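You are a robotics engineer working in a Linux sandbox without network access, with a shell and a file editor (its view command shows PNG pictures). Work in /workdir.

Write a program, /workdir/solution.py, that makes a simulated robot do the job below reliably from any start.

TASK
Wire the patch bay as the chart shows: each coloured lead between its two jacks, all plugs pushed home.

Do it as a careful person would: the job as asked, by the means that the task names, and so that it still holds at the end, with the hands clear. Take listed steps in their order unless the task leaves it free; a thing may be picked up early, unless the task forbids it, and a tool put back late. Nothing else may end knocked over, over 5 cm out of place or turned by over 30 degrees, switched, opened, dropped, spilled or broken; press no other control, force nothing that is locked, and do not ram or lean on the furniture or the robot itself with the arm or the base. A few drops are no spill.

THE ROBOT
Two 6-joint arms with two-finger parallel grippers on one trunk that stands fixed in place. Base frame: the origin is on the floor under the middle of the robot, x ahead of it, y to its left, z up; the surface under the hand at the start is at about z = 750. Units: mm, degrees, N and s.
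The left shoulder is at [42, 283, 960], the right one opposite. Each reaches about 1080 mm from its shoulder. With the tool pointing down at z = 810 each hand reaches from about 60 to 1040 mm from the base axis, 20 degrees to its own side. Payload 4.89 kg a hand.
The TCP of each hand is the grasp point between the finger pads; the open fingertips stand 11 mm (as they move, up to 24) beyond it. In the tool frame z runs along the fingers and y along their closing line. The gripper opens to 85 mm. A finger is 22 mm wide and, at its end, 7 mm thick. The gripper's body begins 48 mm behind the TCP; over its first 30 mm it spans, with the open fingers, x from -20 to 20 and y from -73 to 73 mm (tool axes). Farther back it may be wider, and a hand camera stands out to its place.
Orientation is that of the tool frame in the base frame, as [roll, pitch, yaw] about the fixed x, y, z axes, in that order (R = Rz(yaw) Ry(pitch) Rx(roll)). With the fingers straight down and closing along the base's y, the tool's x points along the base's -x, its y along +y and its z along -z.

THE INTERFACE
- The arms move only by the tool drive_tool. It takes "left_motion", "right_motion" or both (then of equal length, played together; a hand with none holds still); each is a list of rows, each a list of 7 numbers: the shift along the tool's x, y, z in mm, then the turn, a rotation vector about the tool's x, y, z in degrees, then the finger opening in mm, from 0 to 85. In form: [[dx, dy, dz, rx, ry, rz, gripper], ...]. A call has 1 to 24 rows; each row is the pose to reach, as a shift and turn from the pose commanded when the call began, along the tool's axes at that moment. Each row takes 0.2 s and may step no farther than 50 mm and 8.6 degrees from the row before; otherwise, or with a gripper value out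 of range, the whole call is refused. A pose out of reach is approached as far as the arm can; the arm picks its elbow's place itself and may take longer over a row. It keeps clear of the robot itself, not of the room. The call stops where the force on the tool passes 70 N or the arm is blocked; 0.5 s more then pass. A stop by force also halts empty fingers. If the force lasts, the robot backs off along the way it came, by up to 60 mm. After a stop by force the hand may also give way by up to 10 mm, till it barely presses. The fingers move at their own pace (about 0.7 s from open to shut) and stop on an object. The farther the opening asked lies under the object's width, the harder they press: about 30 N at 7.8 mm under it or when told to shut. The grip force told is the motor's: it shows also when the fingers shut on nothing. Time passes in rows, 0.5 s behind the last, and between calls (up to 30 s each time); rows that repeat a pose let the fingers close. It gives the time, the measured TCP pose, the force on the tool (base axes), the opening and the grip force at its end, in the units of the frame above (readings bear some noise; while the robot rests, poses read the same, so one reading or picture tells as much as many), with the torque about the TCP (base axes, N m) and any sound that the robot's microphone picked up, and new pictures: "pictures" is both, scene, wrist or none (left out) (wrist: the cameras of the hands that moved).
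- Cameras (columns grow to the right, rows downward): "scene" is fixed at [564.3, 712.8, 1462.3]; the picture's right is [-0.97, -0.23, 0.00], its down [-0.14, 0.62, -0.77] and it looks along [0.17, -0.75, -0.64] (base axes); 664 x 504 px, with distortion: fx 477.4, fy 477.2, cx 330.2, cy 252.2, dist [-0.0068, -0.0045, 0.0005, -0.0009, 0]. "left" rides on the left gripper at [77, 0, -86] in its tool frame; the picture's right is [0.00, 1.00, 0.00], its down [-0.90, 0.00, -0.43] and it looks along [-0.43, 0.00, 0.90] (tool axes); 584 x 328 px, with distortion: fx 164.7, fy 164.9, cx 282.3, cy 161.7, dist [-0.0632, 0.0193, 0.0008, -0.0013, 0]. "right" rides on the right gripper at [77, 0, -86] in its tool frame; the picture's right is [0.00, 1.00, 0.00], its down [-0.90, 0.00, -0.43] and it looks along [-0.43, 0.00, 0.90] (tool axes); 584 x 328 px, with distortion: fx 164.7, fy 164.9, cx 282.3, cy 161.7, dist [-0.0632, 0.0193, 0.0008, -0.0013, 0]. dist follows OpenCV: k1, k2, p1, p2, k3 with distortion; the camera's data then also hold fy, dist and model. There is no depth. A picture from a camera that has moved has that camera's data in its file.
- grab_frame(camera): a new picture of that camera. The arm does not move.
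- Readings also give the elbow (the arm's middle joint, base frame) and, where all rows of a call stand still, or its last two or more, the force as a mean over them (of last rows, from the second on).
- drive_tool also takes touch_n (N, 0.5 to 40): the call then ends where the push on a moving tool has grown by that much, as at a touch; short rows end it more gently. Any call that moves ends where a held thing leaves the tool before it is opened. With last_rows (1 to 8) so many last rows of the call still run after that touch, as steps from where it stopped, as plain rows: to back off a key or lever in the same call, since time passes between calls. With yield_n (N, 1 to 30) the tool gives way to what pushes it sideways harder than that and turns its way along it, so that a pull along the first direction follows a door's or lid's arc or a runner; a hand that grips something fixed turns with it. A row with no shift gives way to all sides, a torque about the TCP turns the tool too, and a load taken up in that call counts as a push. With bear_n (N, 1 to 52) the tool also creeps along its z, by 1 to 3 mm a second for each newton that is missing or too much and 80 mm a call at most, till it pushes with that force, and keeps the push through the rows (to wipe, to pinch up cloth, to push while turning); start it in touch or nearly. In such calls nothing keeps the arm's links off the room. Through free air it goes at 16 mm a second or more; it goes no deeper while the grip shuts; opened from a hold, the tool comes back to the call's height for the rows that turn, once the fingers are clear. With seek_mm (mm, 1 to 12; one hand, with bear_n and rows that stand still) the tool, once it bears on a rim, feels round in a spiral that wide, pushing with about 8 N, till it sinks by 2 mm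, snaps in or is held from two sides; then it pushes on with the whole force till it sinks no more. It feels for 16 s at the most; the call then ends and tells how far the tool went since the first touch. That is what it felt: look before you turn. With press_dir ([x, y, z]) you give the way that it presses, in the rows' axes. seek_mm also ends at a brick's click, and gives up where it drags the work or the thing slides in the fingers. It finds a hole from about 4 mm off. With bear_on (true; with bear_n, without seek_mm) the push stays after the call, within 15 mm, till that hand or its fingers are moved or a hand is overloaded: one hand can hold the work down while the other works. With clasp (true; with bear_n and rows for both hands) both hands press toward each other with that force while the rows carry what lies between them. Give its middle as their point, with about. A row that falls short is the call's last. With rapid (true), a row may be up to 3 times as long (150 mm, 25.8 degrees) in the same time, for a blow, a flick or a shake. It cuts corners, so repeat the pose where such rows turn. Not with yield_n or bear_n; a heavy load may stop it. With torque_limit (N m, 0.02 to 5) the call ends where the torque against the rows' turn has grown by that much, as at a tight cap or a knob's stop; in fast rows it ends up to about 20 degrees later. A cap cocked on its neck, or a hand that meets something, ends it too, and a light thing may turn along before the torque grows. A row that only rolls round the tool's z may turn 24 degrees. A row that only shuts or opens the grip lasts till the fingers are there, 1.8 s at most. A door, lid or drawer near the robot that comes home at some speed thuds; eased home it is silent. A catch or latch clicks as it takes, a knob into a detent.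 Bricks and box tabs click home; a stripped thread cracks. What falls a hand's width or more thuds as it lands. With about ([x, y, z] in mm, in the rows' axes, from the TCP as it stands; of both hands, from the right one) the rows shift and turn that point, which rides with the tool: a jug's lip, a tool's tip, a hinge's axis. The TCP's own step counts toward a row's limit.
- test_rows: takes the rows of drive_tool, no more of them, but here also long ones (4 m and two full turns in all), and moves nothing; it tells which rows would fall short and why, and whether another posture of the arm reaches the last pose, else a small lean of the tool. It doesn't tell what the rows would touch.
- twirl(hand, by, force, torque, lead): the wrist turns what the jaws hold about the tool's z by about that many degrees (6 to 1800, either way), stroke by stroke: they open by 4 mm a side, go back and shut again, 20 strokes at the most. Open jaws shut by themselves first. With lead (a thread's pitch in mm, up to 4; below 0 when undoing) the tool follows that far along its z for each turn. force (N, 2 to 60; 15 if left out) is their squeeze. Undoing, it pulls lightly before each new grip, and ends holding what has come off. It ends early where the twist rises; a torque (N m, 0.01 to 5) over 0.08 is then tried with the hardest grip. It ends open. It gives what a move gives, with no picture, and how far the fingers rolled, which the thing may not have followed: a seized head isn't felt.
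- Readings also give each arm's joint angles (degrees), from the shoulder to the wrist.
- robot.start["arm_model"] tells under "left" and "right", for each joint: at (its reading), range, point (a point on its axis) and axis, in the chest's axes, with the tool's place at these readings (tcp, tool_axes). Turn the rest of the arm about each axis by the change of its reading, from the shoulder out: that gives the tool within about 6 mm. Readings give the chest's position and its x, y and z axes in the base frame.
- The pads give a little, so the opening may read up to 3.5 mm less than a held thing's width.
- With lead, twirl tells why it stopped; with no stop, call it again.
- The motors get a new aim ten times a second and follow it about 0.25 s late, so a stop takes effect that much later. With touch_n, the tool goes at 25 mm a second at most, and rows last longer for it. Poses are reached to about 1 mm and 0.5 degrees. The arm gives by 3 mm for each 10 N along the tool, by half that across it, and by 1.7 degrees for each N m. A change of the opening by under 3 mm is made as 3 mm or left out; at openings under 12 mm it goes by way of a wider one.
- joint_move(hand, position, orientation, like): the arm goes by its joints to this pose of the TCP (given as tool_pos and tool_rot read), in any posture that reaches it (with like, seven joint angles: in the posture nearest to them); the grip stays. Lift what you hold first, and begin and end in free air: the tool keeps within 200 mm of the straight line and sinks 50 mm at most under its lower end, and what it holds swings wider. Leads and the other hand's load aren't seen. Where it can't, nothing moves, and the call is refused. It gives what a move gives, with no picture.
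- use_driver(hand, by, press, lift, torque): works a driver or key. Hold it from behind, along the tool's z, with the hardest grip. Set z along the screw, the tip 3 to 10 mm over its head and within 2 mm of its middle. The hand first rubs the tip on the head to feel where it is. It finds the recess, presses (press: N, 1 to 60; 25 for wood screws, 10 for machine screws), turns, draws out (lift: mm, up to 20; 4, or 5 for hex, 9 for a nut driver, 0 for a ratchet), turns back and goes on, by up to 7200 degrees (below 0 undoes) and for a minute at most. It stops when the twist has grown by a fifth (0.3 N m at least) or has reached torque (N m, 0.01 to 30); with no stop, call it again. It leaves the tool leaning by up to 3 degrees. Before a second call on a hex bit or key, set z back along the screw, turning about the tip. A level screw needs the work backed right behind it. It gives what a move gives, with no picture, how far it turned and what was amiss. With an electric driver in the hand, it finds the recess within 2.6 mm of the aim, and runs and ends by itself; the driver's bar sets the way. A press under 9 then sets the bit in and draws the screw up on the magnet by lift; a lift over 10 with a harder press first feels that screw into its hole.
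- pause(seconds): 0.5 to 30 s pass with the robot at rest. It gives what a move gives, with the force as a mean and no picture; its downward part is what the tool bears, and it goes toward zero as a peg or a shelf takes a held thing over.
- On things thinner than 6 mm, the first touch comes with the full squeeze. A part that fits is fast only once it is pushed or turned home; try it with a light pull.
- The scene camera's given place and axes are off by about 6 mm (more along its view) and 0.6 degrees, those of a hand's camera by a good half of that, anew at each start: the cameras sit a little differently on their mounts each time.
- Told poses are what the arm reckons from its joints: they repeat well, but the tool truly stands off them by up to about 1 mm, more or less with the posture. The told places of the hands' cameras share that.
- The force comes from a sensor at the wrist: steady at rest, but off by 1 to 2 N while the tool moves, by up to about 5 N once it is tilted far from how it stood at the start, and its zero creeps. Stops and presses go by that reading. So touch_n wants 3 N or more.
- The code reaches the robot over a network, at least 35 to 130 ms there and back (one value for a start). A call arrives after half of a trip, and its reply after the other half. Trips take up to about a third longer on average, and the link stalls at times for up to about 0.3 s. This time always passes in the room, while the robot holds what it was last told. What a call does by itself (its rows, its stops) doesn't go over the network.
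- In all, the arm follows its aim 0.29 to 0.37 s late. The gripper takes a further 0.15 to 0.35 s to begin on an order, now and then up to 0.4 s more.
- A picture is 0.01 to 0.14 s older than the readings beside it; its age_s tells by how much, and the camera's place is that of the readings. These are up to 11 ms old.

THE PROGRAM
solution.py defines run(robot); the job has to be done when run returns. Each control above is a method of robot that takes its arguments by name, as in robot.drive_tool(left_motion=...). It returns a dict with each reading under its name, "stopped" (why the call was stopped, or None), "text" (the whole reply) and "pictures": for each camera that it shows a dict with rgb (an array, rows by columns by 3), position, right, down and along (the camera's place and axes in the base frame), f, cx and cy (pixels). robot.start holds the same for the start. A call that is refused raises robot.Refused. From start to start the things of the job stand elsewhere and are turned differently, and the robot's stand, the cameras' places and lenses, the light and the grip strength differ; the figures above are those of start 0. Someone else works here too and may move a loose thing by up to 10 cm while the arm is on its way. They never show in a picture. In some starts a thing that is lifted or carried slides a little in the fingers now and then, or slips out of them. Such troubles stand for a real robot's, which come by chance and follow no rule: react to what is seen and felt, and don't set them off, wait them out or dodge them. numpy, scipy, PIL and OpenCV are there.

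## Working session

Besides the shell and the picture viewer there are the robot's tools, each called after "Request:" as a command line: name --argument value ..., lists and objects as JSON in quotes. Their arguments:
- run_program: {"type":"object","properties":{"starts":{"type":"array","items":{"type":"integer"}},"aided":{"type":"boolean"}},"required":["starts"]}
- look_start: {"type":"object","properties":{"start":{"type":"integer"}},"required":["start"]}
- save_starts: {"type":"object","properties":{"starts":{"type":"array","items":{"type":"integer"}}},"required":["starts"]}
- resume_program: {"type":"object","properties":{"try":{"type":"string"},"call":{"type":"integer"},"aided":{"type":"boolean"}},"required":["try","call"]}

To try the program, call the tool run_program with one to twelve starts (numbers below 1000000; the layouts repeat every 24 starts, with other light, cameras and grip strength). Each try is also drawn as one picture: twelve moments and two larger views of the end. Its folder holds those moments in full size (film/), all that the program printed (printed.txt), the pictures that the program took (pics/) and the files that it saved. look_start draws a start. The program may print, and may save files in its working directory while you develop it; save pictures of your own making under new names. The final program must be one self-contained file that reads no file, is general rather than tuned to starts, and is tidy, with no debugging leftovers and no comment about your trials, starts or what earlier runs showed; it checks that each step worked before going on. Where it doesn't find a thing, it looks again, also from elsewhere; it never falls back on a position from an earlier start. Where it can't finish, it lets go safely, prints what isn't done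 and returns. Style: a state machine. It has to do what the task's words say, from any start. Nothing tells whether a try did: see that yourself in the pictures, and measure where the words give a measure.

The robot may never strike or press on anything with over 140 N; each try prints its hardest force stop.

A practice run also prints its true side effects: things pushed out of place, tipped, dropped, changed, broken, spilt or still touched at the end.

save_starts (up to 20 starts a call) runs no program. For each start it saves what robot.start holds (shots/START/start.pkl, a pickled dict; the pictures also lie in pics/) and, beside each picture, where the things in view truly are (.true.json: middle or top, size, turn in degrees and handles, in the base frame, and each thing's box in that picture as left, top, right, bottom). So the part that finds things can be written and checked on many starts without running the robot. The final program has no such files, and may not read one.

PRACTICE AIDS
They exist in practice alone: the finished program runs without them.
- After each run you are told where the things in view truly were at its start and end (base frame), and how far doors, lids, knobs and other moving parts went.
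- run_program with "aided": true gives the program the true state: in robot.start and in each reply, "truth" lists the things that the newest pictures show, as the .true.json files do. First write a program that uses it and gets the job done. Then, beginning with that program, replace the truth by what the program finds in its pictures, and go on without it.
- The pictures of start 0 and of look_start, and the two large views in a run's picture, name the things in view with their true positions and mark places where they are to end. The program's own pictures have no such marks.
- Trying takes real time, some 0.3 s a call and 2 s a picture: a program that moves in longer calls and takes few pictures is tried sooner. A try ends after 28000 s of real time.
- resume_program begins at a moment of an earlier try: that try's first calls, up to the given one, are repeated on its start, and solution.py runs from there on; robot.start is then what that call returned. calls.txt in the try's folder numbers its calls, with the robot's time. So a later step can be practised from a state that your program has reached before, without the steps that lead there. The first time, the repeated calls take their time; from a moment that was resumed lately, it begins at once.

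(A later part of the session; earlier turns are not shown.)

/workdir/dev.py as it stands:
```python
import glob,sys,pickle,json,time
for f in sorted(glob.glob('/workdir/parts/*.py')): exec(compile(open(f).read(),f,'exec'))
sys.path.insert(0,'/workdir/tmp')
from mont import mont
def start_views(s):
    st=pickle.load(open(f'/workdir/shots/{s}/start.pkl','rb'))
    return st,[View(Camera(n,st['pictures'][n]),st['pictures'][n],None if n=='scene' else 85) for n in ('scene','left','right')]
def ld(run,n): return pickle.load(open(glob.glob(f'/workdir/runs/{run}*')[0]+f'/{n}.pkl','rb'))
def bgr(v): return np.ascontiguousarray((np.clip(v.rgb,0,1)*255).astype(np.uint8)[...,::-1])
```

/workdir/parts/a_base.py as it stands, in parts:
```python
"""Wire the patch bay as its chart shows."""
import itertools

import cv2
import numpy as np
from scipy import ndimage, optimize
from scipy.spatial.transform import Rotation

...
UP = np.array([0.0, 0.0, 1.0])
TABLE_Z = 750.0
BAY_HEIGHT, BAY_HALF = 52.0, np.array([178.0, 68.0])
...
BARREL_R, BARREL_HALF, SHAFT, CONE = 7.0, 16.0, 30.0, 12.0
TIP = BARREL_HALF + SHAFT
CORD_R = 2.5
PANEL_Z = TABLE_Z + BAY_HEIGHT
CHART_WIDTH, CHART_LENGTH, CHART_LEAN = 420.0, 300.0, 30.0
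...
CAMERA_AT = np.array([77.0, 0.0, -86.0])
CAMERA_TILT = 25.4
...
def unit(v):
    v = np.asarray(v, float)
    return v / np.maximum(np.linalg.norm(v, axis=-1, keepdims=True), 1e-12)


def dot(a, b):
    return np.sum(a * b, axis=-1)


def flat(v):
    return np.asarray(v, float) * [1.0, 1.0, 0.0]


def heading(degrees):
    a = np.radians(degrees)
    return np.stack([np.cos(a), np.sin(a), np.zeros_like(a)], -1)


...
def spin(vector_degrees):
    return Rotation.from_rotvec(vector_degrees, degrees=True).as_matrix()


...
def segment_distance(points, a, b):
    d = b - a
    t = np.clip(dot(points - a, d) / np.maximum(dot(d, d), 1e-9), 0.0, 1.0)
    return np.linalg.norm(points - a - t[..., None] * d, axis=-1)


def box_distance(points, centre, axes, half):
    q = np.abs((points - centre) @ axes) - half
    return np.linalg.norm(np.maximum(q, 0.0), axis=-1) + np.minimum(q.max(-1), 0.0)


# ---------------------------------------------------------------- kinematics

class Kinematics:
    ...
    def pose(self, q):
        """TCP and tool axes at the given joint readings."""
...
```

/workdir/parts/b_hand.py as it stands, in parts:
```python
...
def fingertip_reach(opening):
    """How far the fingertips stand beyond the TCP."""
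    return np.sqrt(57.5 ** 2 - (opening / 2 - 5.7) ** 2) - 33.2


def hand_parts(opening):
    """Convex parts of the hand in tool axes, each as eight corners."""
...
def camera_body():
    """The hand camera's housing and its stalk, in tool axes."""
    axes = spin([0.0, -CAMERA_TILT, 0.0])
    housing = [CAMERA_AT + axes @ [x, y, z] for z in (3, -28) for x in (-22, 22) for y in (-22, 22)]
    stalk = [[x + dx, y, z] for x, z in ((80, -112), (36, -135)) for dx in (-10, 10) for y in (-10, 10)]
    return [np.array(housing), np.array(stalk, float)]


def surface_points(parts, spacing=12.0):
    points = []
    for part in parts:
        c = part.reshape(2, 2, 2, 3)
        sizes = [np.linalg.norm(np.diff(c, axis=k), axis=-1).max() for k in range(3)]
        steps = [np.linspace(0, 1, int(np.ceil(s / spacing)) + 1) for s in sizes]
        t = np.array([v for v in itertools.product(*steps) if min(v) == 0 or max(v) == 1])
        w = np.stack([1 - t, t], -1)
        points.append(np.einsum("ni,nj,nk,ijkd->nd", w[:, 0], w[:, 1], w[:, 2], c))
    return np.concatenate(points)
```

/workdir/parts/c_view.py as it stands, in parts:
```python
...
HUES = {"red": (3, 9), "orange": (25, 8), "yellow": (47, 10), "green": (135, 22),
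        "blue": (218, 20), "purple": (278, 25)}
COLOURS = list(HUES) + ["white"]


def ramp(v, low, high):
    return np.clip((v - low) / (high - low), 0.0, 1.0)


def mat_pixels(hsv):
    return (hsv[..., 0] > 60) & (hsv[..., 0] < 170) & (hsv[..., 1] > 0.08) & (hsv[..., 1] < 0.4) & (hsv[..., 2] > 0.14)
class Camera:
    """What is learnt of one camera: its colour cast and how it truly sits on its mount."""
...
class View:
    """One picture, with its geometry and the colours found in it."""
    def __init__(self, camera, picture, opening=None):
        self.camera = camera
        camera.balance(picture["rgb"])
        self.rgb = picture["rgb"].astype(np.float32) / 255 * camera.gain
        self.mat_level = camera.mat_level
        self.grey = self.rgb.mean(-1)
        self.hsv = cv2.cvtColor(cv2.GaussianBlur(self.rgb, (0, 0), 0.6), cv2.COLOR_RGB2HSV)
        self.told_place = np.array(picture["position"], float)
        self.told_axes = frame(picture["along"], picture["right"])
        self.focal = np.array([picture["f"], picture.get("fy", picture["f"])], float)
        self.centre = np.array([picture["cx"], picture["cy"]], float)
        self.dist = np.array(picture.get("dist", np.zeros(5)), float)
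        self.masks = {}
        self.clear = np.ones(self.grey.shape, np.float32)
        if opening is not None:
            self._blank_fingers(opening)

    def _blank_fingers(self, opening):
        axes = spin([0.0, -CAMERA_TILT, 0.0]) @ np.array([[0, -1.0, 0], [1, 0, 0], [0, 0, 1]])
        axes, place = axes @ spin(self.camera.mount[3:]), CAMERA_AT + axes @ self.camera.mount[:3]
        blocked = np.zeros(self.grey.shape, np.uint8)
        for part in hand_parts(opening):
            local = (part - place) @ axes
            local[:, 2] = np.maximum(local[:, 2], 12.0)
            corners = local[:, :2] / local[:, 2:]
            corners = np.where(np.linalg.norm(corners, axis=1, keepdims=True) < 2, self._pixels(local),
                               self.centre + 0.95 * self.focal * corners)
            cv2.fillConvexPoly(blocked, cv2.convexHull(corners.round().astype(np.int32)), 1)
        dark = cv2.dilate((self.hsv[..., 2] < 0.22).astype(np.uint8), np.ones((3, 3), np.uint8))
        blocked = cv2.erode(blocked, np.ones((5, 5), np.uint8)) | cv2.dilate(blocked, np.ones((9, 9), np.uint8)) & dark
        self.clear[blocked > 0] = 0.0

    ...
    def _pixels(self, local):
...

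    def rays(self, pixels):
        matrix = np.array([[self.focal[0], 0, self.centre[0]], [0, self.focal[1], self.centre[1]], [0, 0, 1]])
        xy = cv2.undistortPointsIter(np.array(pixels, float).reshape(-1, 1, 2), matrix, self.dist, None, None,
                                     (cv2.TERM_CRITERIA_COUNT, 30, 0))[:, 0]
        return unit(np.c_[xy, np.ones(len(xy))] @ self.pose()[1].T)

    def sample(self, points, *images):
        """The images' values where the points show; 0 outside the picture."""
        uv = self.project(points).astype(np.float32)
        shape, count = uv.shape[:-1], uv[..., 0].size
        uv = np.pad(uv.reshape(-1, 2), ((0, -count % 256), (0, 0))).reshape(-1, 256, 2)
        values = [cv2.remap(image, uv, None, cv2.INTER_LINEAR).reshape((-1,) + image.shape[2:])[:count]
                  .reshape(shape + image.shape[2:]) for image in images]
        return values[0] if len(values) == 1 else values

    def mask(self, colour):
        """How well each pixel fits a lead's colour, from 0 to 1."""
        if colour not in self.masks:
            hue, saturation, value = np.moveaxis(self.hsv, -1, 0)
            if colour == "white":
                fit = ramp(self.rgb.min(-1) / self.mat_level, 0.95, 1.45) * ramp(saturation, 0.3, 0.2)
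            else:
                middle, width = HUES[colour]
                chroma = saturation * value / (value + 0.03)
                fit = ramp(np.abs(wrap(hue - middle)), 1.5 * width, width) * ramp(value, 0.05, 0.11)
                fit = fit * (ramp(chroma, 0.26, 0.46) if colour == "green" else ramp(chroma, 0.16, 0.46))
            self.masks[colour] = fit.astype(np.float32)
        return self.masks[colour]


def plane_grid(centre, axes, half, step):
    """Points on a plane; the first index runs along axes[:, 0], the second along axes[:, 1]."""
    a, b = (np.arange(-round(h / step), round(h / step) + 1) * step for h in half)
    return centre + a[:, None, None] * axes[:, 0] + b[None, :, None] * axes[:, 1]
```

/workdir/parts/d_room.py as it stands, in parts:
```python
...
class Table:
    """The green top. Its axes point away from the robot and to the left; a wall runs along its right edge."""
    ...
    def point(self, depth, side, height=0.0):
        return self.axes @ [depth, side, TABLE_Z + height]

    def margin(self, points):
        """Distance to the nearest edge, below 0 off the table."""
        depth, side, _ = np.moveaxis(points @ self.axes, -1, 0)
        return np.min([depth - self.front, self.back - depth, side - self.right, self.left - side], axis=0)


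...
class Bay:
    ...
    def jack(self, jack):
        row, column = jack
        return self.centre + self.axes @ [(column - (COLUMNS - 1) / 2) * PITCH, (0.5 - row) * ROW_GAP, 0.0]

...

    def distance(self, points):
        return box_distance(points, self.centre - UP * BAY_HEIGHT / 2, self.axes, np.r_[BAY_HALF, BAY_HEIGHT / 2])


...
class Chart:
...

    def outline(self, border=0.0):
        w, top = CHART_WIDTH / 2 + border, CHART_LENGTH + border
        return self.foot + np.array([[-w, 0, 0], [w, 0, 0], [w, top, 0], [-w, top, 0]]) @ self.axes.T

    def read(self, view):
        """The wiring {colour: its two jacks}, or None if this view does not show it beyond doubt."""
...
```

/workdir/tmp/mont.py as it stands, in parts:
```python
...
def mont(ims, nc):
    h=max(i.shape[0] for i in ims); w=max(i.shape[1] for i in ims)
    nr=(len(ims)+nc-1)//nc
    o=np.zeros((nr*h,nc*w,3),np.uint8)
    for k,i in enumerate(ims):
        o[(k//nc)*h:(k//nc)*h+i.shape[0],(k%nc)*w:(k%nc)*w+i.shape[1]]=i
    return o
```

View /workdir/tmp/v.png

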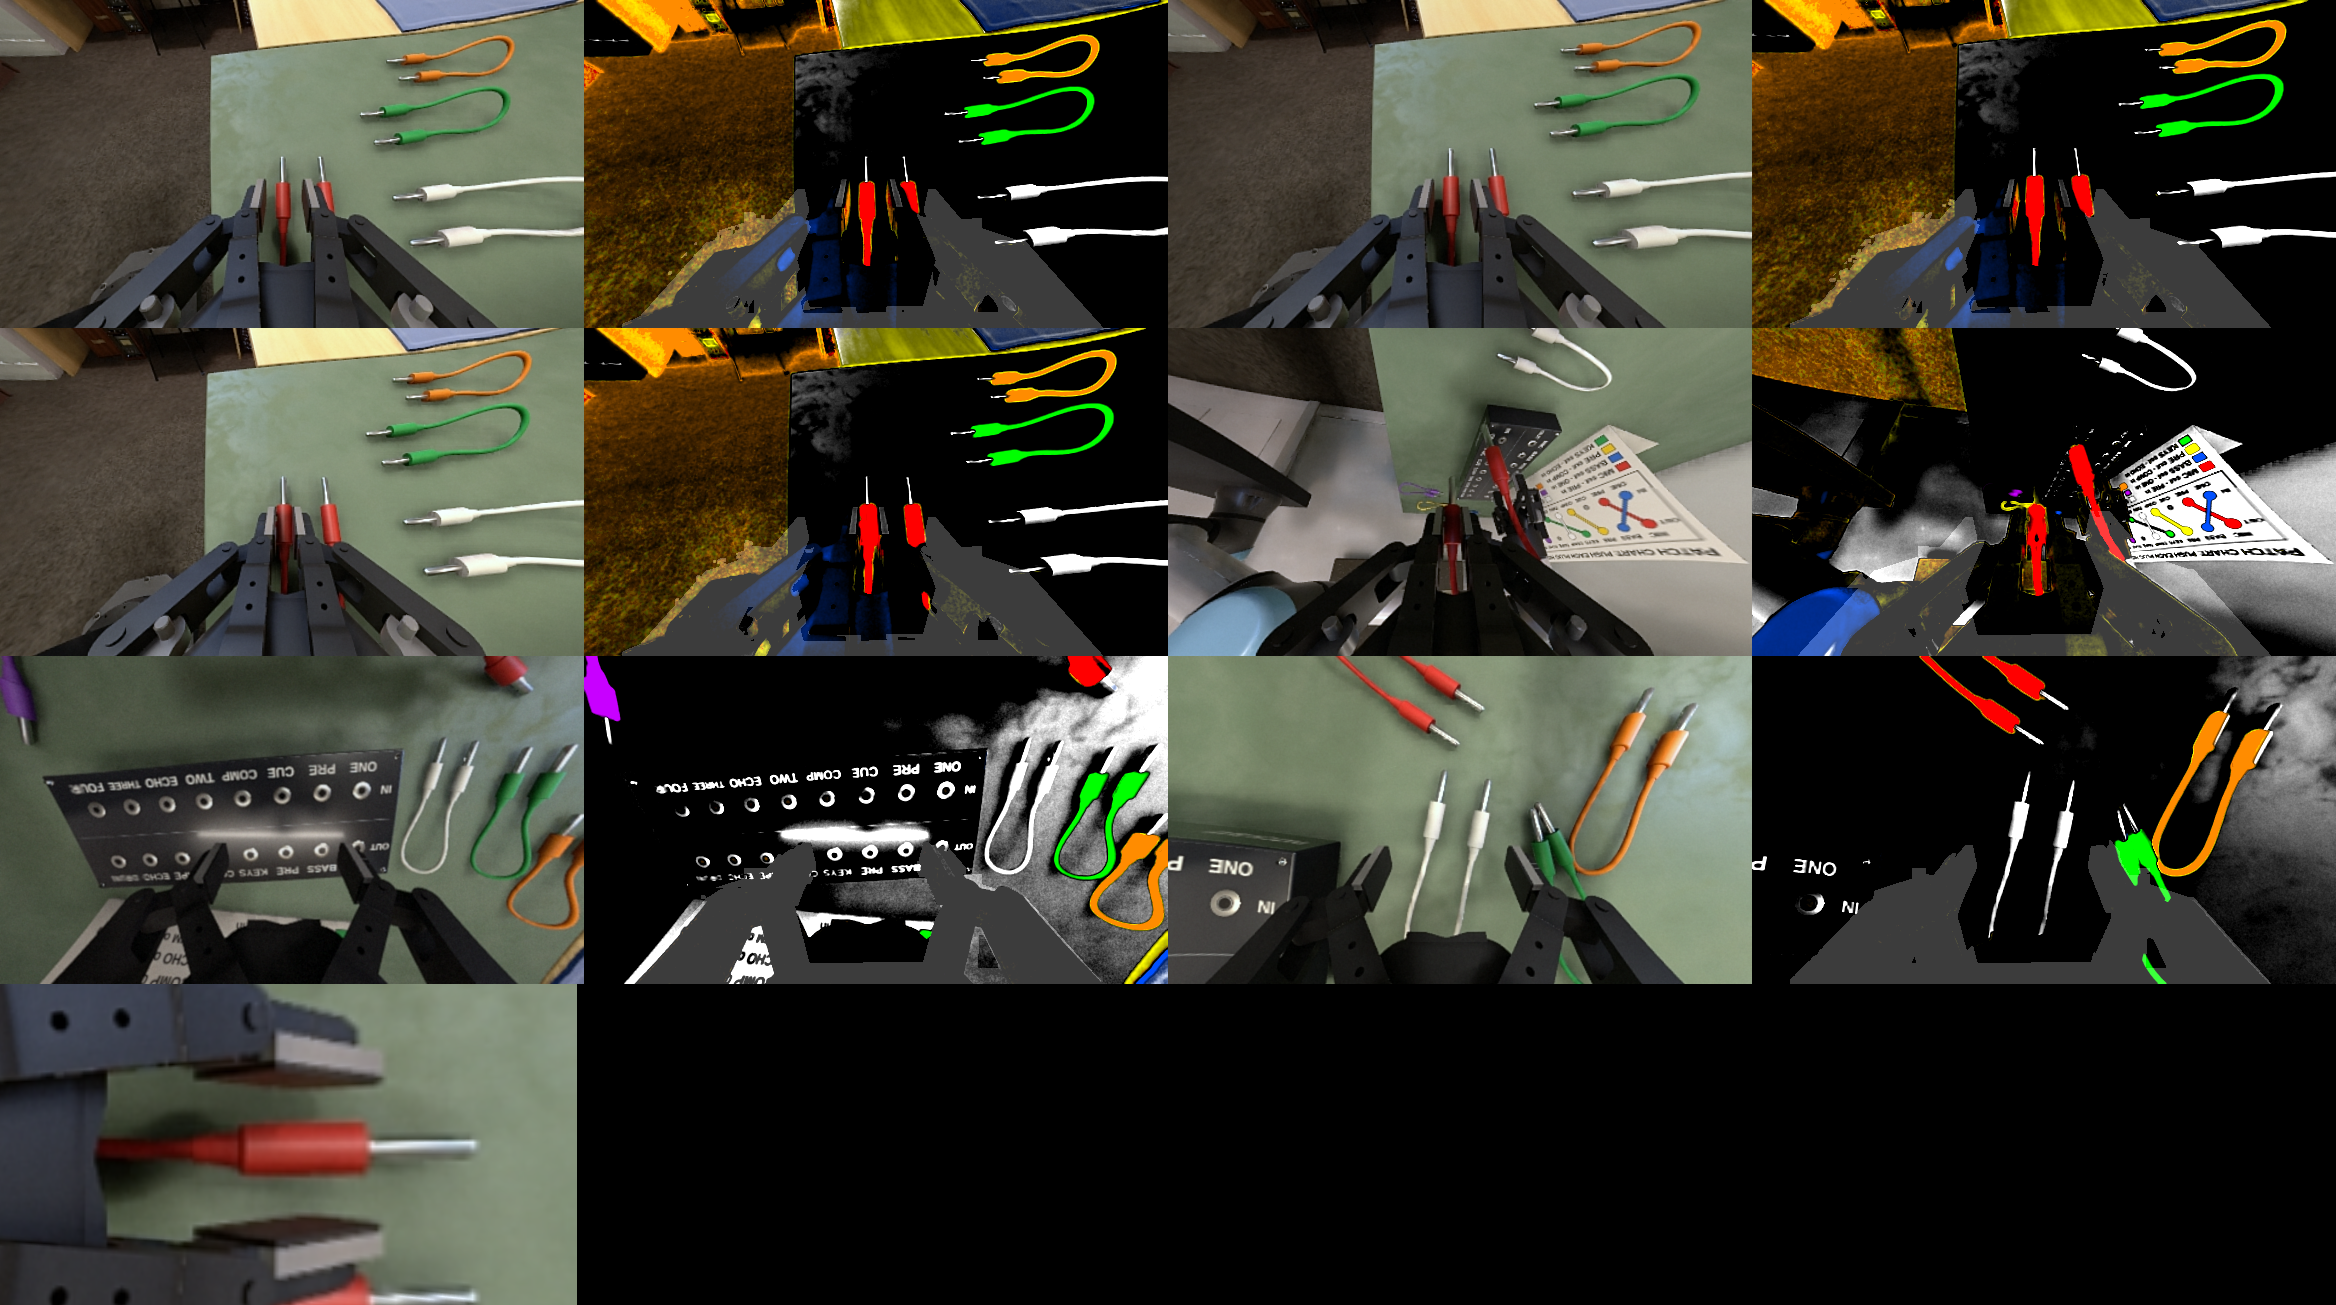

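```bash
cd /workdir && ./py - <<'E'
s=open('parts/a_base.py').read()
s=s.replace("import itertools\n","import functools\nimport itertools\n")
s=s.replace("from scipy import ndimage, optimize\n","from scipy import ndimage, optimize, sparse\nfrom scipy.sparse import csgraph\nfrom scipy.spatial import ConvexHull, cKDTree\n")
s=s.replace("CORD_R = 2.5\n","CORD_R, CORD_LENGTH = 2.5, 260.0\n")
a=s.index('def box_distance'); b=s.index('# ---------------------------------------------------------------- kinematics')
s=s[:a]+'''def turned(R, vectors):
    return np.einsum("...ij,...j->...i", R, vectors)


def ramp(v, low, high):
    return np.clip((v - low) / (high - low), 0.0, 1.0)


class Box:
    def __init__(self, centre, axes, half):
        self.centre, self.axes, self.half = np.asarray(centre, float), axes, np.asarray(half, float)

    def distance(self, points):
        q = np.abs((points - self.centre) @ self.axes) - self.half
        beyond = np.maximum(q, 0.0)
        deepest = np.maximum(np.maximum(q[..., 0], q[..., 1]), q[..., 2])
        return np.sqrt(np.einsum("...i,...i->...", beyond, beyond)) + np.minimum(deepest, 0.0)

    def rim(self, spacing):
        """Points round the edge of the face that the box's third axis points to."""
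        corners = self.half * np.array([[-1, -1, 1], [1, -1, 1], [1, 1, 1], [-1, 1, 1], [-1, -1, 1]])
        sides = [np.linspace(a, b, int(np.linalg.norm(b - a) / spacing), endpoint=False)
                 for a, b in zip(corners, corners[1:])]
        return self.centre + np.concatenate(sides) @ self.axes.T


'''+s[b:]
open('parts/a_base.py','w').write(s)

s=open('parts/b_hand.py').read()
a=s.index('def surface_points')
s=s[:a]+'''class HandShape:
    """Distances to the hand in tool axes. The gap between the fingers counts as part of it."""
    LOW, HIGH, STEP, FAR = np.array([-80.0, -104.0, -190.0]), np.array([150.0, 104.0, 64.0]), 2.0, 36.0

    def __init__(self, opening):
        gap = [[x, y, z] for x in (-11, 11) for y in (-opening / 2, opening / 2) for z in (fingertip_reach(opening), -64)]
        parts = hand_parts(opening) + camera_body()
        self.corners = np.unique(np.concatenate(parts).round(1), axis=0)
        self.field = np.full(self._cell(self.HIGH) + 1, self.FAR, np.float32)
        for part in parts + [np.array(gap, float)]:
            low = np.maximum(self._cell(part.min(0) - self.FAR), 1)
            high = np.minimum(self._cell(part.max(0) + self.FAR), np.array(self.field.shape) - 1)
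            x, y, z = (self.LOW[k] + self.STEP * np.arange(low[k], high[k], dtype=np.float32) for k in range(3))
            planes = np.unique(ConvexHull(part).equations.round(4), axis=0)
            faces = functools.reduce(np.maximum, (a * x[:, None, None] + b * y[:, None] + c * z + d for a, b, c, d in planes))
            beyond = [np.maximum(np.maximum(part[:, k].min() - v, v - part[:, k].max()), 0.0) for k, v in enumerate((x, y, z))]
            bounds = np.sqrt(beyond[0][:, None, None] ** 2 + beyond[1][:, None] ** 2 + beyond[2] ** 2)
            block = self.field[low[0]:high[0], low[1]:high[1], low[2]:high[2]]
            np.minimum(block, np.where(bounds > 0, np.maximum(faces, bounds), faces), out=block)

    def _cell(self, points):
        return np.rint((points - self.LOW) / self.STEP).astype(np.int32)

    def distance(self, points):
        cell = np.clip(self._cell(points), 0, np.array(self.field.shape, np.int32) - 1)
        return self.field[cell[..., 0], cell[..., 1], cell[..., 2]]


hand_shape = functools.lru_cache(maxsize=None)(HandShape)


def arm_links(base, joints, p, R):
    """The arm's links as (one end, other end, radius, number of balls that fill it)."""
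    elbow, outer, inner, wrist = np.moveaxis(joints, -2, 0)
    side, z = unit(inner - outer), R[..., 2]
    return [(base + 138 * side, elbow + 138 * side, 60.0, 5), (elbow, elbow + 160 * side, 62.0, 3),
            (elbow, outer, 45.0, 8), (outer - 30 * side, inner, 48.0, 4),
            (inner + 30 * unit(inner - wrist), wrist, 48.0, 4), (wrist - 30 * z, p - 150 * z, 45.0, 4)]


def link_balls(links):
    centres = [a + (b - a) * t for a, b, _, count in links for t in np.linspace(0, 1, count)]
    return np.stack(centres, -2), np.concatenate([[radius] * count for _, _, radius, count in links])
'''
open('parts/b_hand.py','w').write(s)

s=open('parts/c_view.py').read()
s=s.replace('''def ramp(v, low, high):
    return np.clip((v - low) / (high - low), 0.0, 1.0)


''','')
s=s.replace('''COLOURS = list(HUES) + ["white"]
''','''COLOURS = list(HUES) + ["white"]
CAMERA_AXES = spin([0.0, -CAMERA_TILT, 0.0]) @ np.array([[0, -1.0, 0], [1, 0, 0], [0, 0, 1]])
''')
s=s.replace('''        axes = spin([0.0, -CAMERA_TILT, 0.0]) @ np.array([[0, -1.0, 0], [1, 0, 0], [0, 0, 1]])
        axes, place = axes @ spin(self.camera.mount[3:]), CAMERA_AT + axes @ self.camera.mount[:3]
''','''        axes, place = CAMERA_AXES @ spin(self.camera.mount[3:]), CAMERA_AT + CAMERA_AXES @ self.camera.mount[:3]
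''')
s=s.replace('''        self.masks = {}
''','''        self.masks, self.layers = {}, {}
        self.on_chart = self.on_bay = np.zeros(self.grey.shape, np.float32)
''')
a=s.index('    def rays('); b=s.index('    def sample(')
s=s[:a]+'''    def cover(self, points, border=2):
        """The pixels that a convex body with these points on it covers."""
        place, axes = self.pose()
        local = (points - place) @ axes
        local = local[np.linalg.norm(local[:, :2], axis=1) < 2.6 * local[:, 2]]
        covered = np.zeros(self.grey.shape, np.uint8)
        if len(local) > 2:
            cv2.fillConvexPoly(covered, cv2.convexHull(self._pixels(local).round().astype(np.int32)), 1)
        return cv2.dilate(covered, np.ones((2 * border + 1,) * 2, np.uint8)).astype(np.float32)

'''+s[b:]
s=s.replace('''                fit = ramp(self.rgb.min(-1) / self.mat_level, 0.95, 1.45) * ramp(saturation, 0.3, 0.2)
''','''                red, green, blue = np.moveaxis(cv2.GaussianBlur(self.rgb, (0, 0), 0.6), -1, 0)
                level = np.minimum(np.minimum(red, green), blue) / self.mat_level
                above = cv2.morphologyEx(level, cv2.MORPH_TOPHAT, cv2.getStructuringElement(cv2.MORPH_ELLIPSE, (29, 29)))
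                greenness = 1 - (red + blue) / np.maximum(2 * green, 0.02)
                fit = ramp(above, 0.15, 0.55) * ramp(saturation, 0.32, 0.22) * ramp(greenness, 0.125, 0.085)
''')
s=s.replace('''        return self.masks[colour]

''','''        return self.masks[colour]

    def layer(self, colour, low=False):
        """A colour's mask and where it can be trusted; `low` is for things on the table, which the bay may hide."""
        if (colour, low) not in self.layers:
            others = np.max([self.mask(other) for other in HUES if other != colour], axis=0)
            solid = cv2.erode(others, np.ones((3, 3), np.uint8))
            known = self.clear * (1 - self.on_chart) * (1 - low * self.on_bay) * ramp(solid, 0.9, 0.6)
            self.layers[colour, low] = np.dstack([cv2.GaussianBlur(self.mask(colour), (0, 0), 0.7), known]).astype(np.float32)
        return self.layers[colour, low]

''')
open('parts/c_view.py','w').write(s)

s=open('parts/d_room.py').read()
s=s.replace('''    def distance(self, points):
        return box_distance(points, self.centre - UP * BAY_HEIGHT / 2, self.axes, np.r_[BAY_HALF, BAY_HEIGHT / 2])
''','''    def box(self):
        return Box(self.centre - UP * BAY_HEIGHT / 2, self.axes, np.r_[BAY_HALF, BAY_HEIGHT / 2])
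''')
s=s.replace('''    def outline(self, border=0.0):
        w, top = CHART_WIDTH / 2 + border, CHART_LENGTH + border
        return self.foot + np.array([[-w, 0, 0], [w, 0, 0], [w, top, 0], [-w, top, 0]]) @ self.axes.T
''','''    def box(self, border=0.0):
        """The board with the stand behind it."""
        return Box(self.foot + self.axes @ [0.0, CHART_LENGTH / 2, -100.0], self.axes,
                   np.array([CHART_WIDTH / 2, CHART_LENGTH / 2, 100.0]) + border)
''')
s=s.replace('''    def margin(self, points):''','''    def block(self, depths, sides, heights):
        low, high = (self.point(*corner) for corner in zip(depths, sides, heights))
        return Box((low + high) / 2, self.axes, np.abs((high - low) @ self.axes) / 2)

    def surroundings(self):
        """The top, the wall on the right with the board that hangs on it, and the things kept along the back."""
        far = 3000.0
        return [self.block((-far, far), (-far, far), (-far, 0.0)),
                self.block((-far, far), (-far, self.right + 12), (-far, far)),
                self.block((self.front - 345, self.front + 345), (-far, self.right + 70), (242.0, far)),
                self.block((self.front + 660, far), (-far, far), (-far, 280.0))]

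    def margin(self, points):''')
open('parts/d_room.py','w').write(s)
E
cat > parts/e_leads.py <<'E'


# ------------------------------------------------------------ plugs and leads

LYING_Z = TABLE_Z + BARREL_R


def beads(points, radii):
    """Balls that stand for a thin thing: rows of x, y, z and radius."""
    points = np.reshape(points, (-1, 3))
    return np.c_[points, np.broadcast_to(radii, len(points))]


NO_BEADS = beads(np.zeros((0, 3)), 0.0)


class Plug:
    """The middle of a plug's barrel and the direction of its tip."""

    def __init__(self, centre, axis, score=1.0):
        self.centre, self.axis, self.score = np.array(centre, float), unit(axis), float(score)

    def at(self, along):
        return self.centre + np.multiply.outer(along, self.axis)

    def beads(self):
        return beads(self.at([-25, -19, -11, -4, 4, 11, 22, 32, 42]), [4.5, 5, 7, 7, 7, 7, 3.2, 3.2, 3.2])

    def distance(self, points):
        return segment_distance(points, self.at(-BARREL_HALF - CONE), self.at(TIP))


def seated_plug(bay, jack):
    return Plug(bay.jack(jack) + UP * BARREL_HALF, -UP)


def arch(first, second, doubt=9.0):
    """Where the cord between two standing plugs should run; the beads swell with the doubt about it."""
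    t = np.linspace(0, 1, 27)[:, None]
    a, b = first.at(-BARREL_HALF - CONE), second.at(-BARREL_HALF - CONE)
    curves = [(1 - t) ** 3 * a + 3 * t * (1 - t) ** 2 * (a - k * first.axis) + 3 * t * t * (1 - t) * (b - k * second.axis)
              + t ** 3 * b for k in range(40, 200, 8)]
    curve = min(curves, key=lambda c: abs(np.linalg.norm(np.diff(c, axis=0), axis=1).sum() - CORD_LENGTH))
    run = np.r_[0.0, np.cumsum(np.linalg.norm(np.diff(curve, axis=0), axis=1))]
    even = np.stack([np.interp(t[:, 0] * run[-1], run, curve[:, k]) for k in range(3)], -1)
    return beads(even, CORD_R + doubt * np.sin(np.pi * t[:, 0]) ** 2)


# A plug's outline: along its axis, across it, which end face bulges there, the outward normal, and a weight.
OUTLINE = np.array([(along, side * BARREL_R, 0, 0, side, 1.0) for along in (-13, -6.5, 0, 6.5, 13) for side in (-1, 1)]
                   + [(along, side * 4.5, 0, 0, side, 0.8) for along in (-21, -27) for side in (-1, 1)]
                   + [(BARREL_HALF, side * across, 1, 1, 0, 1.0) for across in (4.2, 5.2) for side in (-1, 1)]
                   + [(-BARREL_HALF, side * 6.3, -1, -1, 0, 0.5) for side in (-1, 1)])


def outline_fit(view, colour, centres, axes, reach, low):
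    """How well plugs at these poses explain one view (0 to 1), and how much of their outline it shows."""
    eye = view.pose()[0]
    ray = unit(centres - eye)
    across = unit(np.cross(axes, ray))
    onward = np.cross(ray, across)
    along, side, face, normal_onward, normal_across, weight = OUTLINE.T
    bulge = np.abs(dot(axes, ray))[:, None] * face * np.sqrt(BARREL_R ** 2 - side ** 2)
    edge = (centres[:, None] + axes[:, None] * along[:, None] + across[:, None] * side[:, None]
            + onward[:, None] * bulge[..., None])
    pixel = np.linalg.norm(centres - eye, axis=1) / view.focal[0]
    step = ((onward[:, None] * normal_onward[:, None] + across[:, None] * normal_across[:, None])
            * np.maximum(reach, 1.7 * pixel)[:, None, None])
    ends = centres[:, None] + axes[:, None] * np.array([[-33.0], [-10.0], [0.0], [10.0], [36.0], [54.0]])
    values = view.sample(np.concatenate([edge - step, edge + step, ends], 1), view.layer(colour, low))
    (inside, outside, ends), n = np.split(values, [len(side), 2 * len(side)], axis=1), weight.sum()
    seen = np.minimum(inside[..., 1], outside[..., 1]) * weight
    cord, body, past = ends[:, 0, 0] * ends[:, 0, 1], ends[:, 1:4], ends[:, 4:, 0] * ends[:, 4:, 1]
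    hollow = ((1 - body[..., 0]) * body[..., 1]).mean(1)
    fit = (dot(seen, inside[..., 0] - outside[..., 0]) / n + 0.08 * cord - 0.3 * hollow
           - 0.08 * past @ ([0.0, 2.0] if colour == "white" else [1.0, 1.0]))
    return fit, seen.sum(1) / n


def plug_scores(views, colour, centres, axes, reach=0.0, low=False):
    fits, seen = np.mean([outline_fit(view, colour, centres, axes, reach, low) for view in views], axis=0)
    return fits / (0.4 + 0.6 * seen)


def refine_plug(views, colour, plug, lying=False, spread=3.0, rounds=11):
    """Moves the plug to where it fits the views best; a lying plug stays flat on the table."""
    chance = np.random.default_rng(0)
    free = np.array([1.0, 1.0, 0.0 if lying else 1.0])
    centre, axis = plug.centre, unit(plug.axis * free)
    if lying:
        centre = flat(centre) + UP * LYING_Z
    for k in range(rounds):
        size = spread * (0.12 / spread) ** (k / (rounds - 1))
        centres = centre + chance.normal(size=(120, 3)) * size * free
        axes = unit(axis + chance.normal(size=(120, 3)) * size / 14 * free)
        best = np.argsort(plug_scores(views, colour, centres, axes, size, lying))[-12:]
        centre, axis = centres[best].mean(0), unit(axes[best].mean(0))
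    return Plug(centre, axis, plug_scores(views, colour, centre[None], axis[None], low=lying)[0])


def stoutness(view, colour, spots, low):
    """How far the colour round each spot is as thick as a barrel, and whether the view shows the spot."""
    layer = view.layer(colour, low)
    inner = cv2.distanceTransform((layer[..., 0] > 0.4).astype(np.uint8), cv2.DIST_L2, 3)
    depth, known = np.moveaxis(view.sample(spots, np.dstack([inner, layer[..., 1]])), -1, 0)
    radius = depth * np.linalg.norm(spots - view.pose()[0], axis=-1) / view.focal[0]
    return ramp(radius, 1.5, 7.0) * known, known


def spread_out(points, merit, spacing, count):
    """Indices of the best points that keep their spacing from one another."""
    left, chosen = np.argsort(-merit), []
    spacing = np.broadcast_to(spacing, len(points))
    while len(left) and len(chosen) < count:
        chosen.append(left[0])
        left = left[np.linalg.norm(points[left] - points[left[0]], axis=1) > spacing[left[0]]]
    return np.array(chosen, int)


def sphere(count):
    height = np.linspace(-1, 1, count)
    return heading(np.arange(count) * 137.508) * np.sqrt(1 - height ** 2)[:, None] + UP * height[:, None]


def find_plugs(views, colour, spots, lying):
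    """The plugs of a colour whose barrels lie near some of the spots, the clearest first."""
    stout, known = np.sum([stoutness(view, colour, spots, lying) for view in views], axis=0)
    merit = stout / (0.7 * known + 0.3 * len(views))
    spots, merit = spots[merit > 0.3], merit[merit > 0.3]
    ways = heading(np.arange(0.0, 360.0, 8.0)) if lying else sphere(260)
    axes, shifts = np.repeat(ways, 3, axis=0), np.tile([-7.0, 0.0, 7.0], len(ways))[:, None]
    guesses = []
    for spot in spots[spread_out(spots, merit, 7.0, 14)]:
        scores = plug_scores(views, colour, spot + axes * shifts, axes, 3.5, lying)
        best = np.argmax(scores)
        guesses.append(Plug(spot + axes[best] * shifts[best], axes[best], scores[best]))
    plugs = []
    for guess in sorted(guesses, key=lambda g: -g.score)[:7]:
        if guess.score > 0.2 and all(np.linalg.norm(guess.centre - plug.centre) > 8 or dot(guess.axis, plug.axis) < 0.8
                                     for plug in plugs):
            plugs.append(refine_plug(views, colour, guess, lying))
    found = []
    for plug in sorted(plugs, key=lambda p: -p.score):
        if plug.score > 0.35 and all(other.distance(plug.centre) > 10 for other in found):
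            found.append(plug)
    return found


def settle_plug(views, colour, plug, spread=2.0):
    """Refines a plug on the table, which lies flat unless the views clearly show it raised."""
    lying = refine_plug(views, colour, plug, True, spread)
    if len(views) < 2:
        return lying
    raised = refine_plug(views, colour, plug, False, spread)
    flat_score = plug_scores(views, colour, lying.centre[None], lying.axis[None])[0]
    lifted = raised.centre[2] > LYING_Z + 1.5 and raised.score > flat_score + 0.05
    return raised if lifted else lying


def trace_lead(views, colour, floor, step):
    """Beads along the lead that lies over the given grid on the table (NaN where none can)."""
    heights = np.arange(753.0, 786.0, 4.0) if len(views) > 1 else np.array([758.0])
    usable = np.isfinite(floor[..., 0])
    points = flat(floor[usable])[:, None] + UP * heights[:, None]
    values = np.array([view.sample(points, view.layer(colour, True)) for view in views])
    own, known = (values[..., 0] * values[..., 1]).sum(0), values[..., 1].sum(0)
    fit = own / np.maximum(known, 0.9 * min(2, len(views))) - 0.002 * (heights - heights[0])
    weight = np.exp(25 * (fit - fit.max(1, keepdims=True)))
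    filled, height = np.zeros(usable.shape, bool), np.zeros(usable.shape)
    filled[usable], height[usable] = fit.max(1) > (0.62 if len(views) > 1 else 0.4), weight @ heights / weight.sum(1)
    gap = int(9 / step)
    labels, count = ndimage.label(ndimage.binary_dilation(filled, iterations=gap))
    if count == 0:
        return NO_BEADS
    filled &= labels == np.argmax(np.bincount(labels[filled]))
    radius = ndimage.distance_transform_edt(filled)[filled] * step
    points = flat(floor[filled])
    chosen = spread_out(points, radius + 0.3 * step * ndimage.gaussian_filter(filled * 1.0, 1.5)[filled],
                        np.maximum(radius + 1.0, 6.0), 160)
    return beads(points[chosen] + UP * height[filled][chosen, None], np.clip(radius[chosen] - 1.5, CORD_R, BARREL_R))


class Lead:
    """A lead on the table: beads along its cord, and its plugs as far as they were made out."""

    def __init__(self, cord, plugs=()):
        self.plugs = list(plugs)
        for plug in self.plugs:
            cord = cord[plug.distance(cord[:, :3]) > BARREL_R + 4]
        self.cord = cord
        self.beads = np.concatenate([cord] + [plug.beads() for plug in self.plugs])
        self.middle = self.beads[:, :3].mean(0)


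def crossings_over(view, upper, lower, points):
    """How much of the upper lead, at the given points on it, shows with the lower one on both its sides."""
    ways = heading(np.arange(0.0, 180.0, 12.0))
    near = points[:, None] + plane_grid(np.zeros(3), np.eye(3), (3.0, 3.0), 1.5).reshape(-1, 3)
    own = view.sample(near, view.mask(upper))
    sides = [view.sample(near[..., None, None, :] + sign * ways[:, None] * np.array([[6.0], [9.0], [12.0]]),
                         view.mask(lower)) for sign in (-1, 1)]
    return float(np.sum(own * np.minimum(*sides).max((-1, -2))))
E
cat > tmp/t1.py <<'E'
from dev import *
from exp import plugs as tplugs
ds=[ld('003',f'a{k}') for k in range(6)]
for d in ds: print(np.round(d['position']),np.round(d['along'],2))
st,vs=start_views(1); T=Table(vs)
cam=Camera('left',ds[0]); views=[View(cam,d,85) for d in ds]
cv2.imwrite('tmp/v.png',mont([bgr(v) for v in views]+[cv2.cvtColor((v.mask('white')*255).astype(np.uint8),8) for v in views],3))
t=time.time(); h=hand_shape(28); print(time.time()-t,len(h.corners),h.distance(np.array([[0,0,30.],[0,30,20],[77,0,-60],[0,0,0],[-50,0,-100]])))
E
./py tmp/t1.py
```

```text
[804. 210. 952.] [ 0.01  0.   -1.  ]
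[809. 210. 901.] [ 0.  0. -1.]
[808. 202. 905.] [ 0.  0. -1.]
[806. 193. 906.] [ 0.01 -0.   -1.  ]
[805. 183. 906.] [ 0.01 -0.01 -1.  ]
[ 606.  -51. 1929.] [ 0.12 -0.02 -0.99]
0.039243221282958984 100 [  6.3022   7.6181  20.9204 -11.      14.7699]
```

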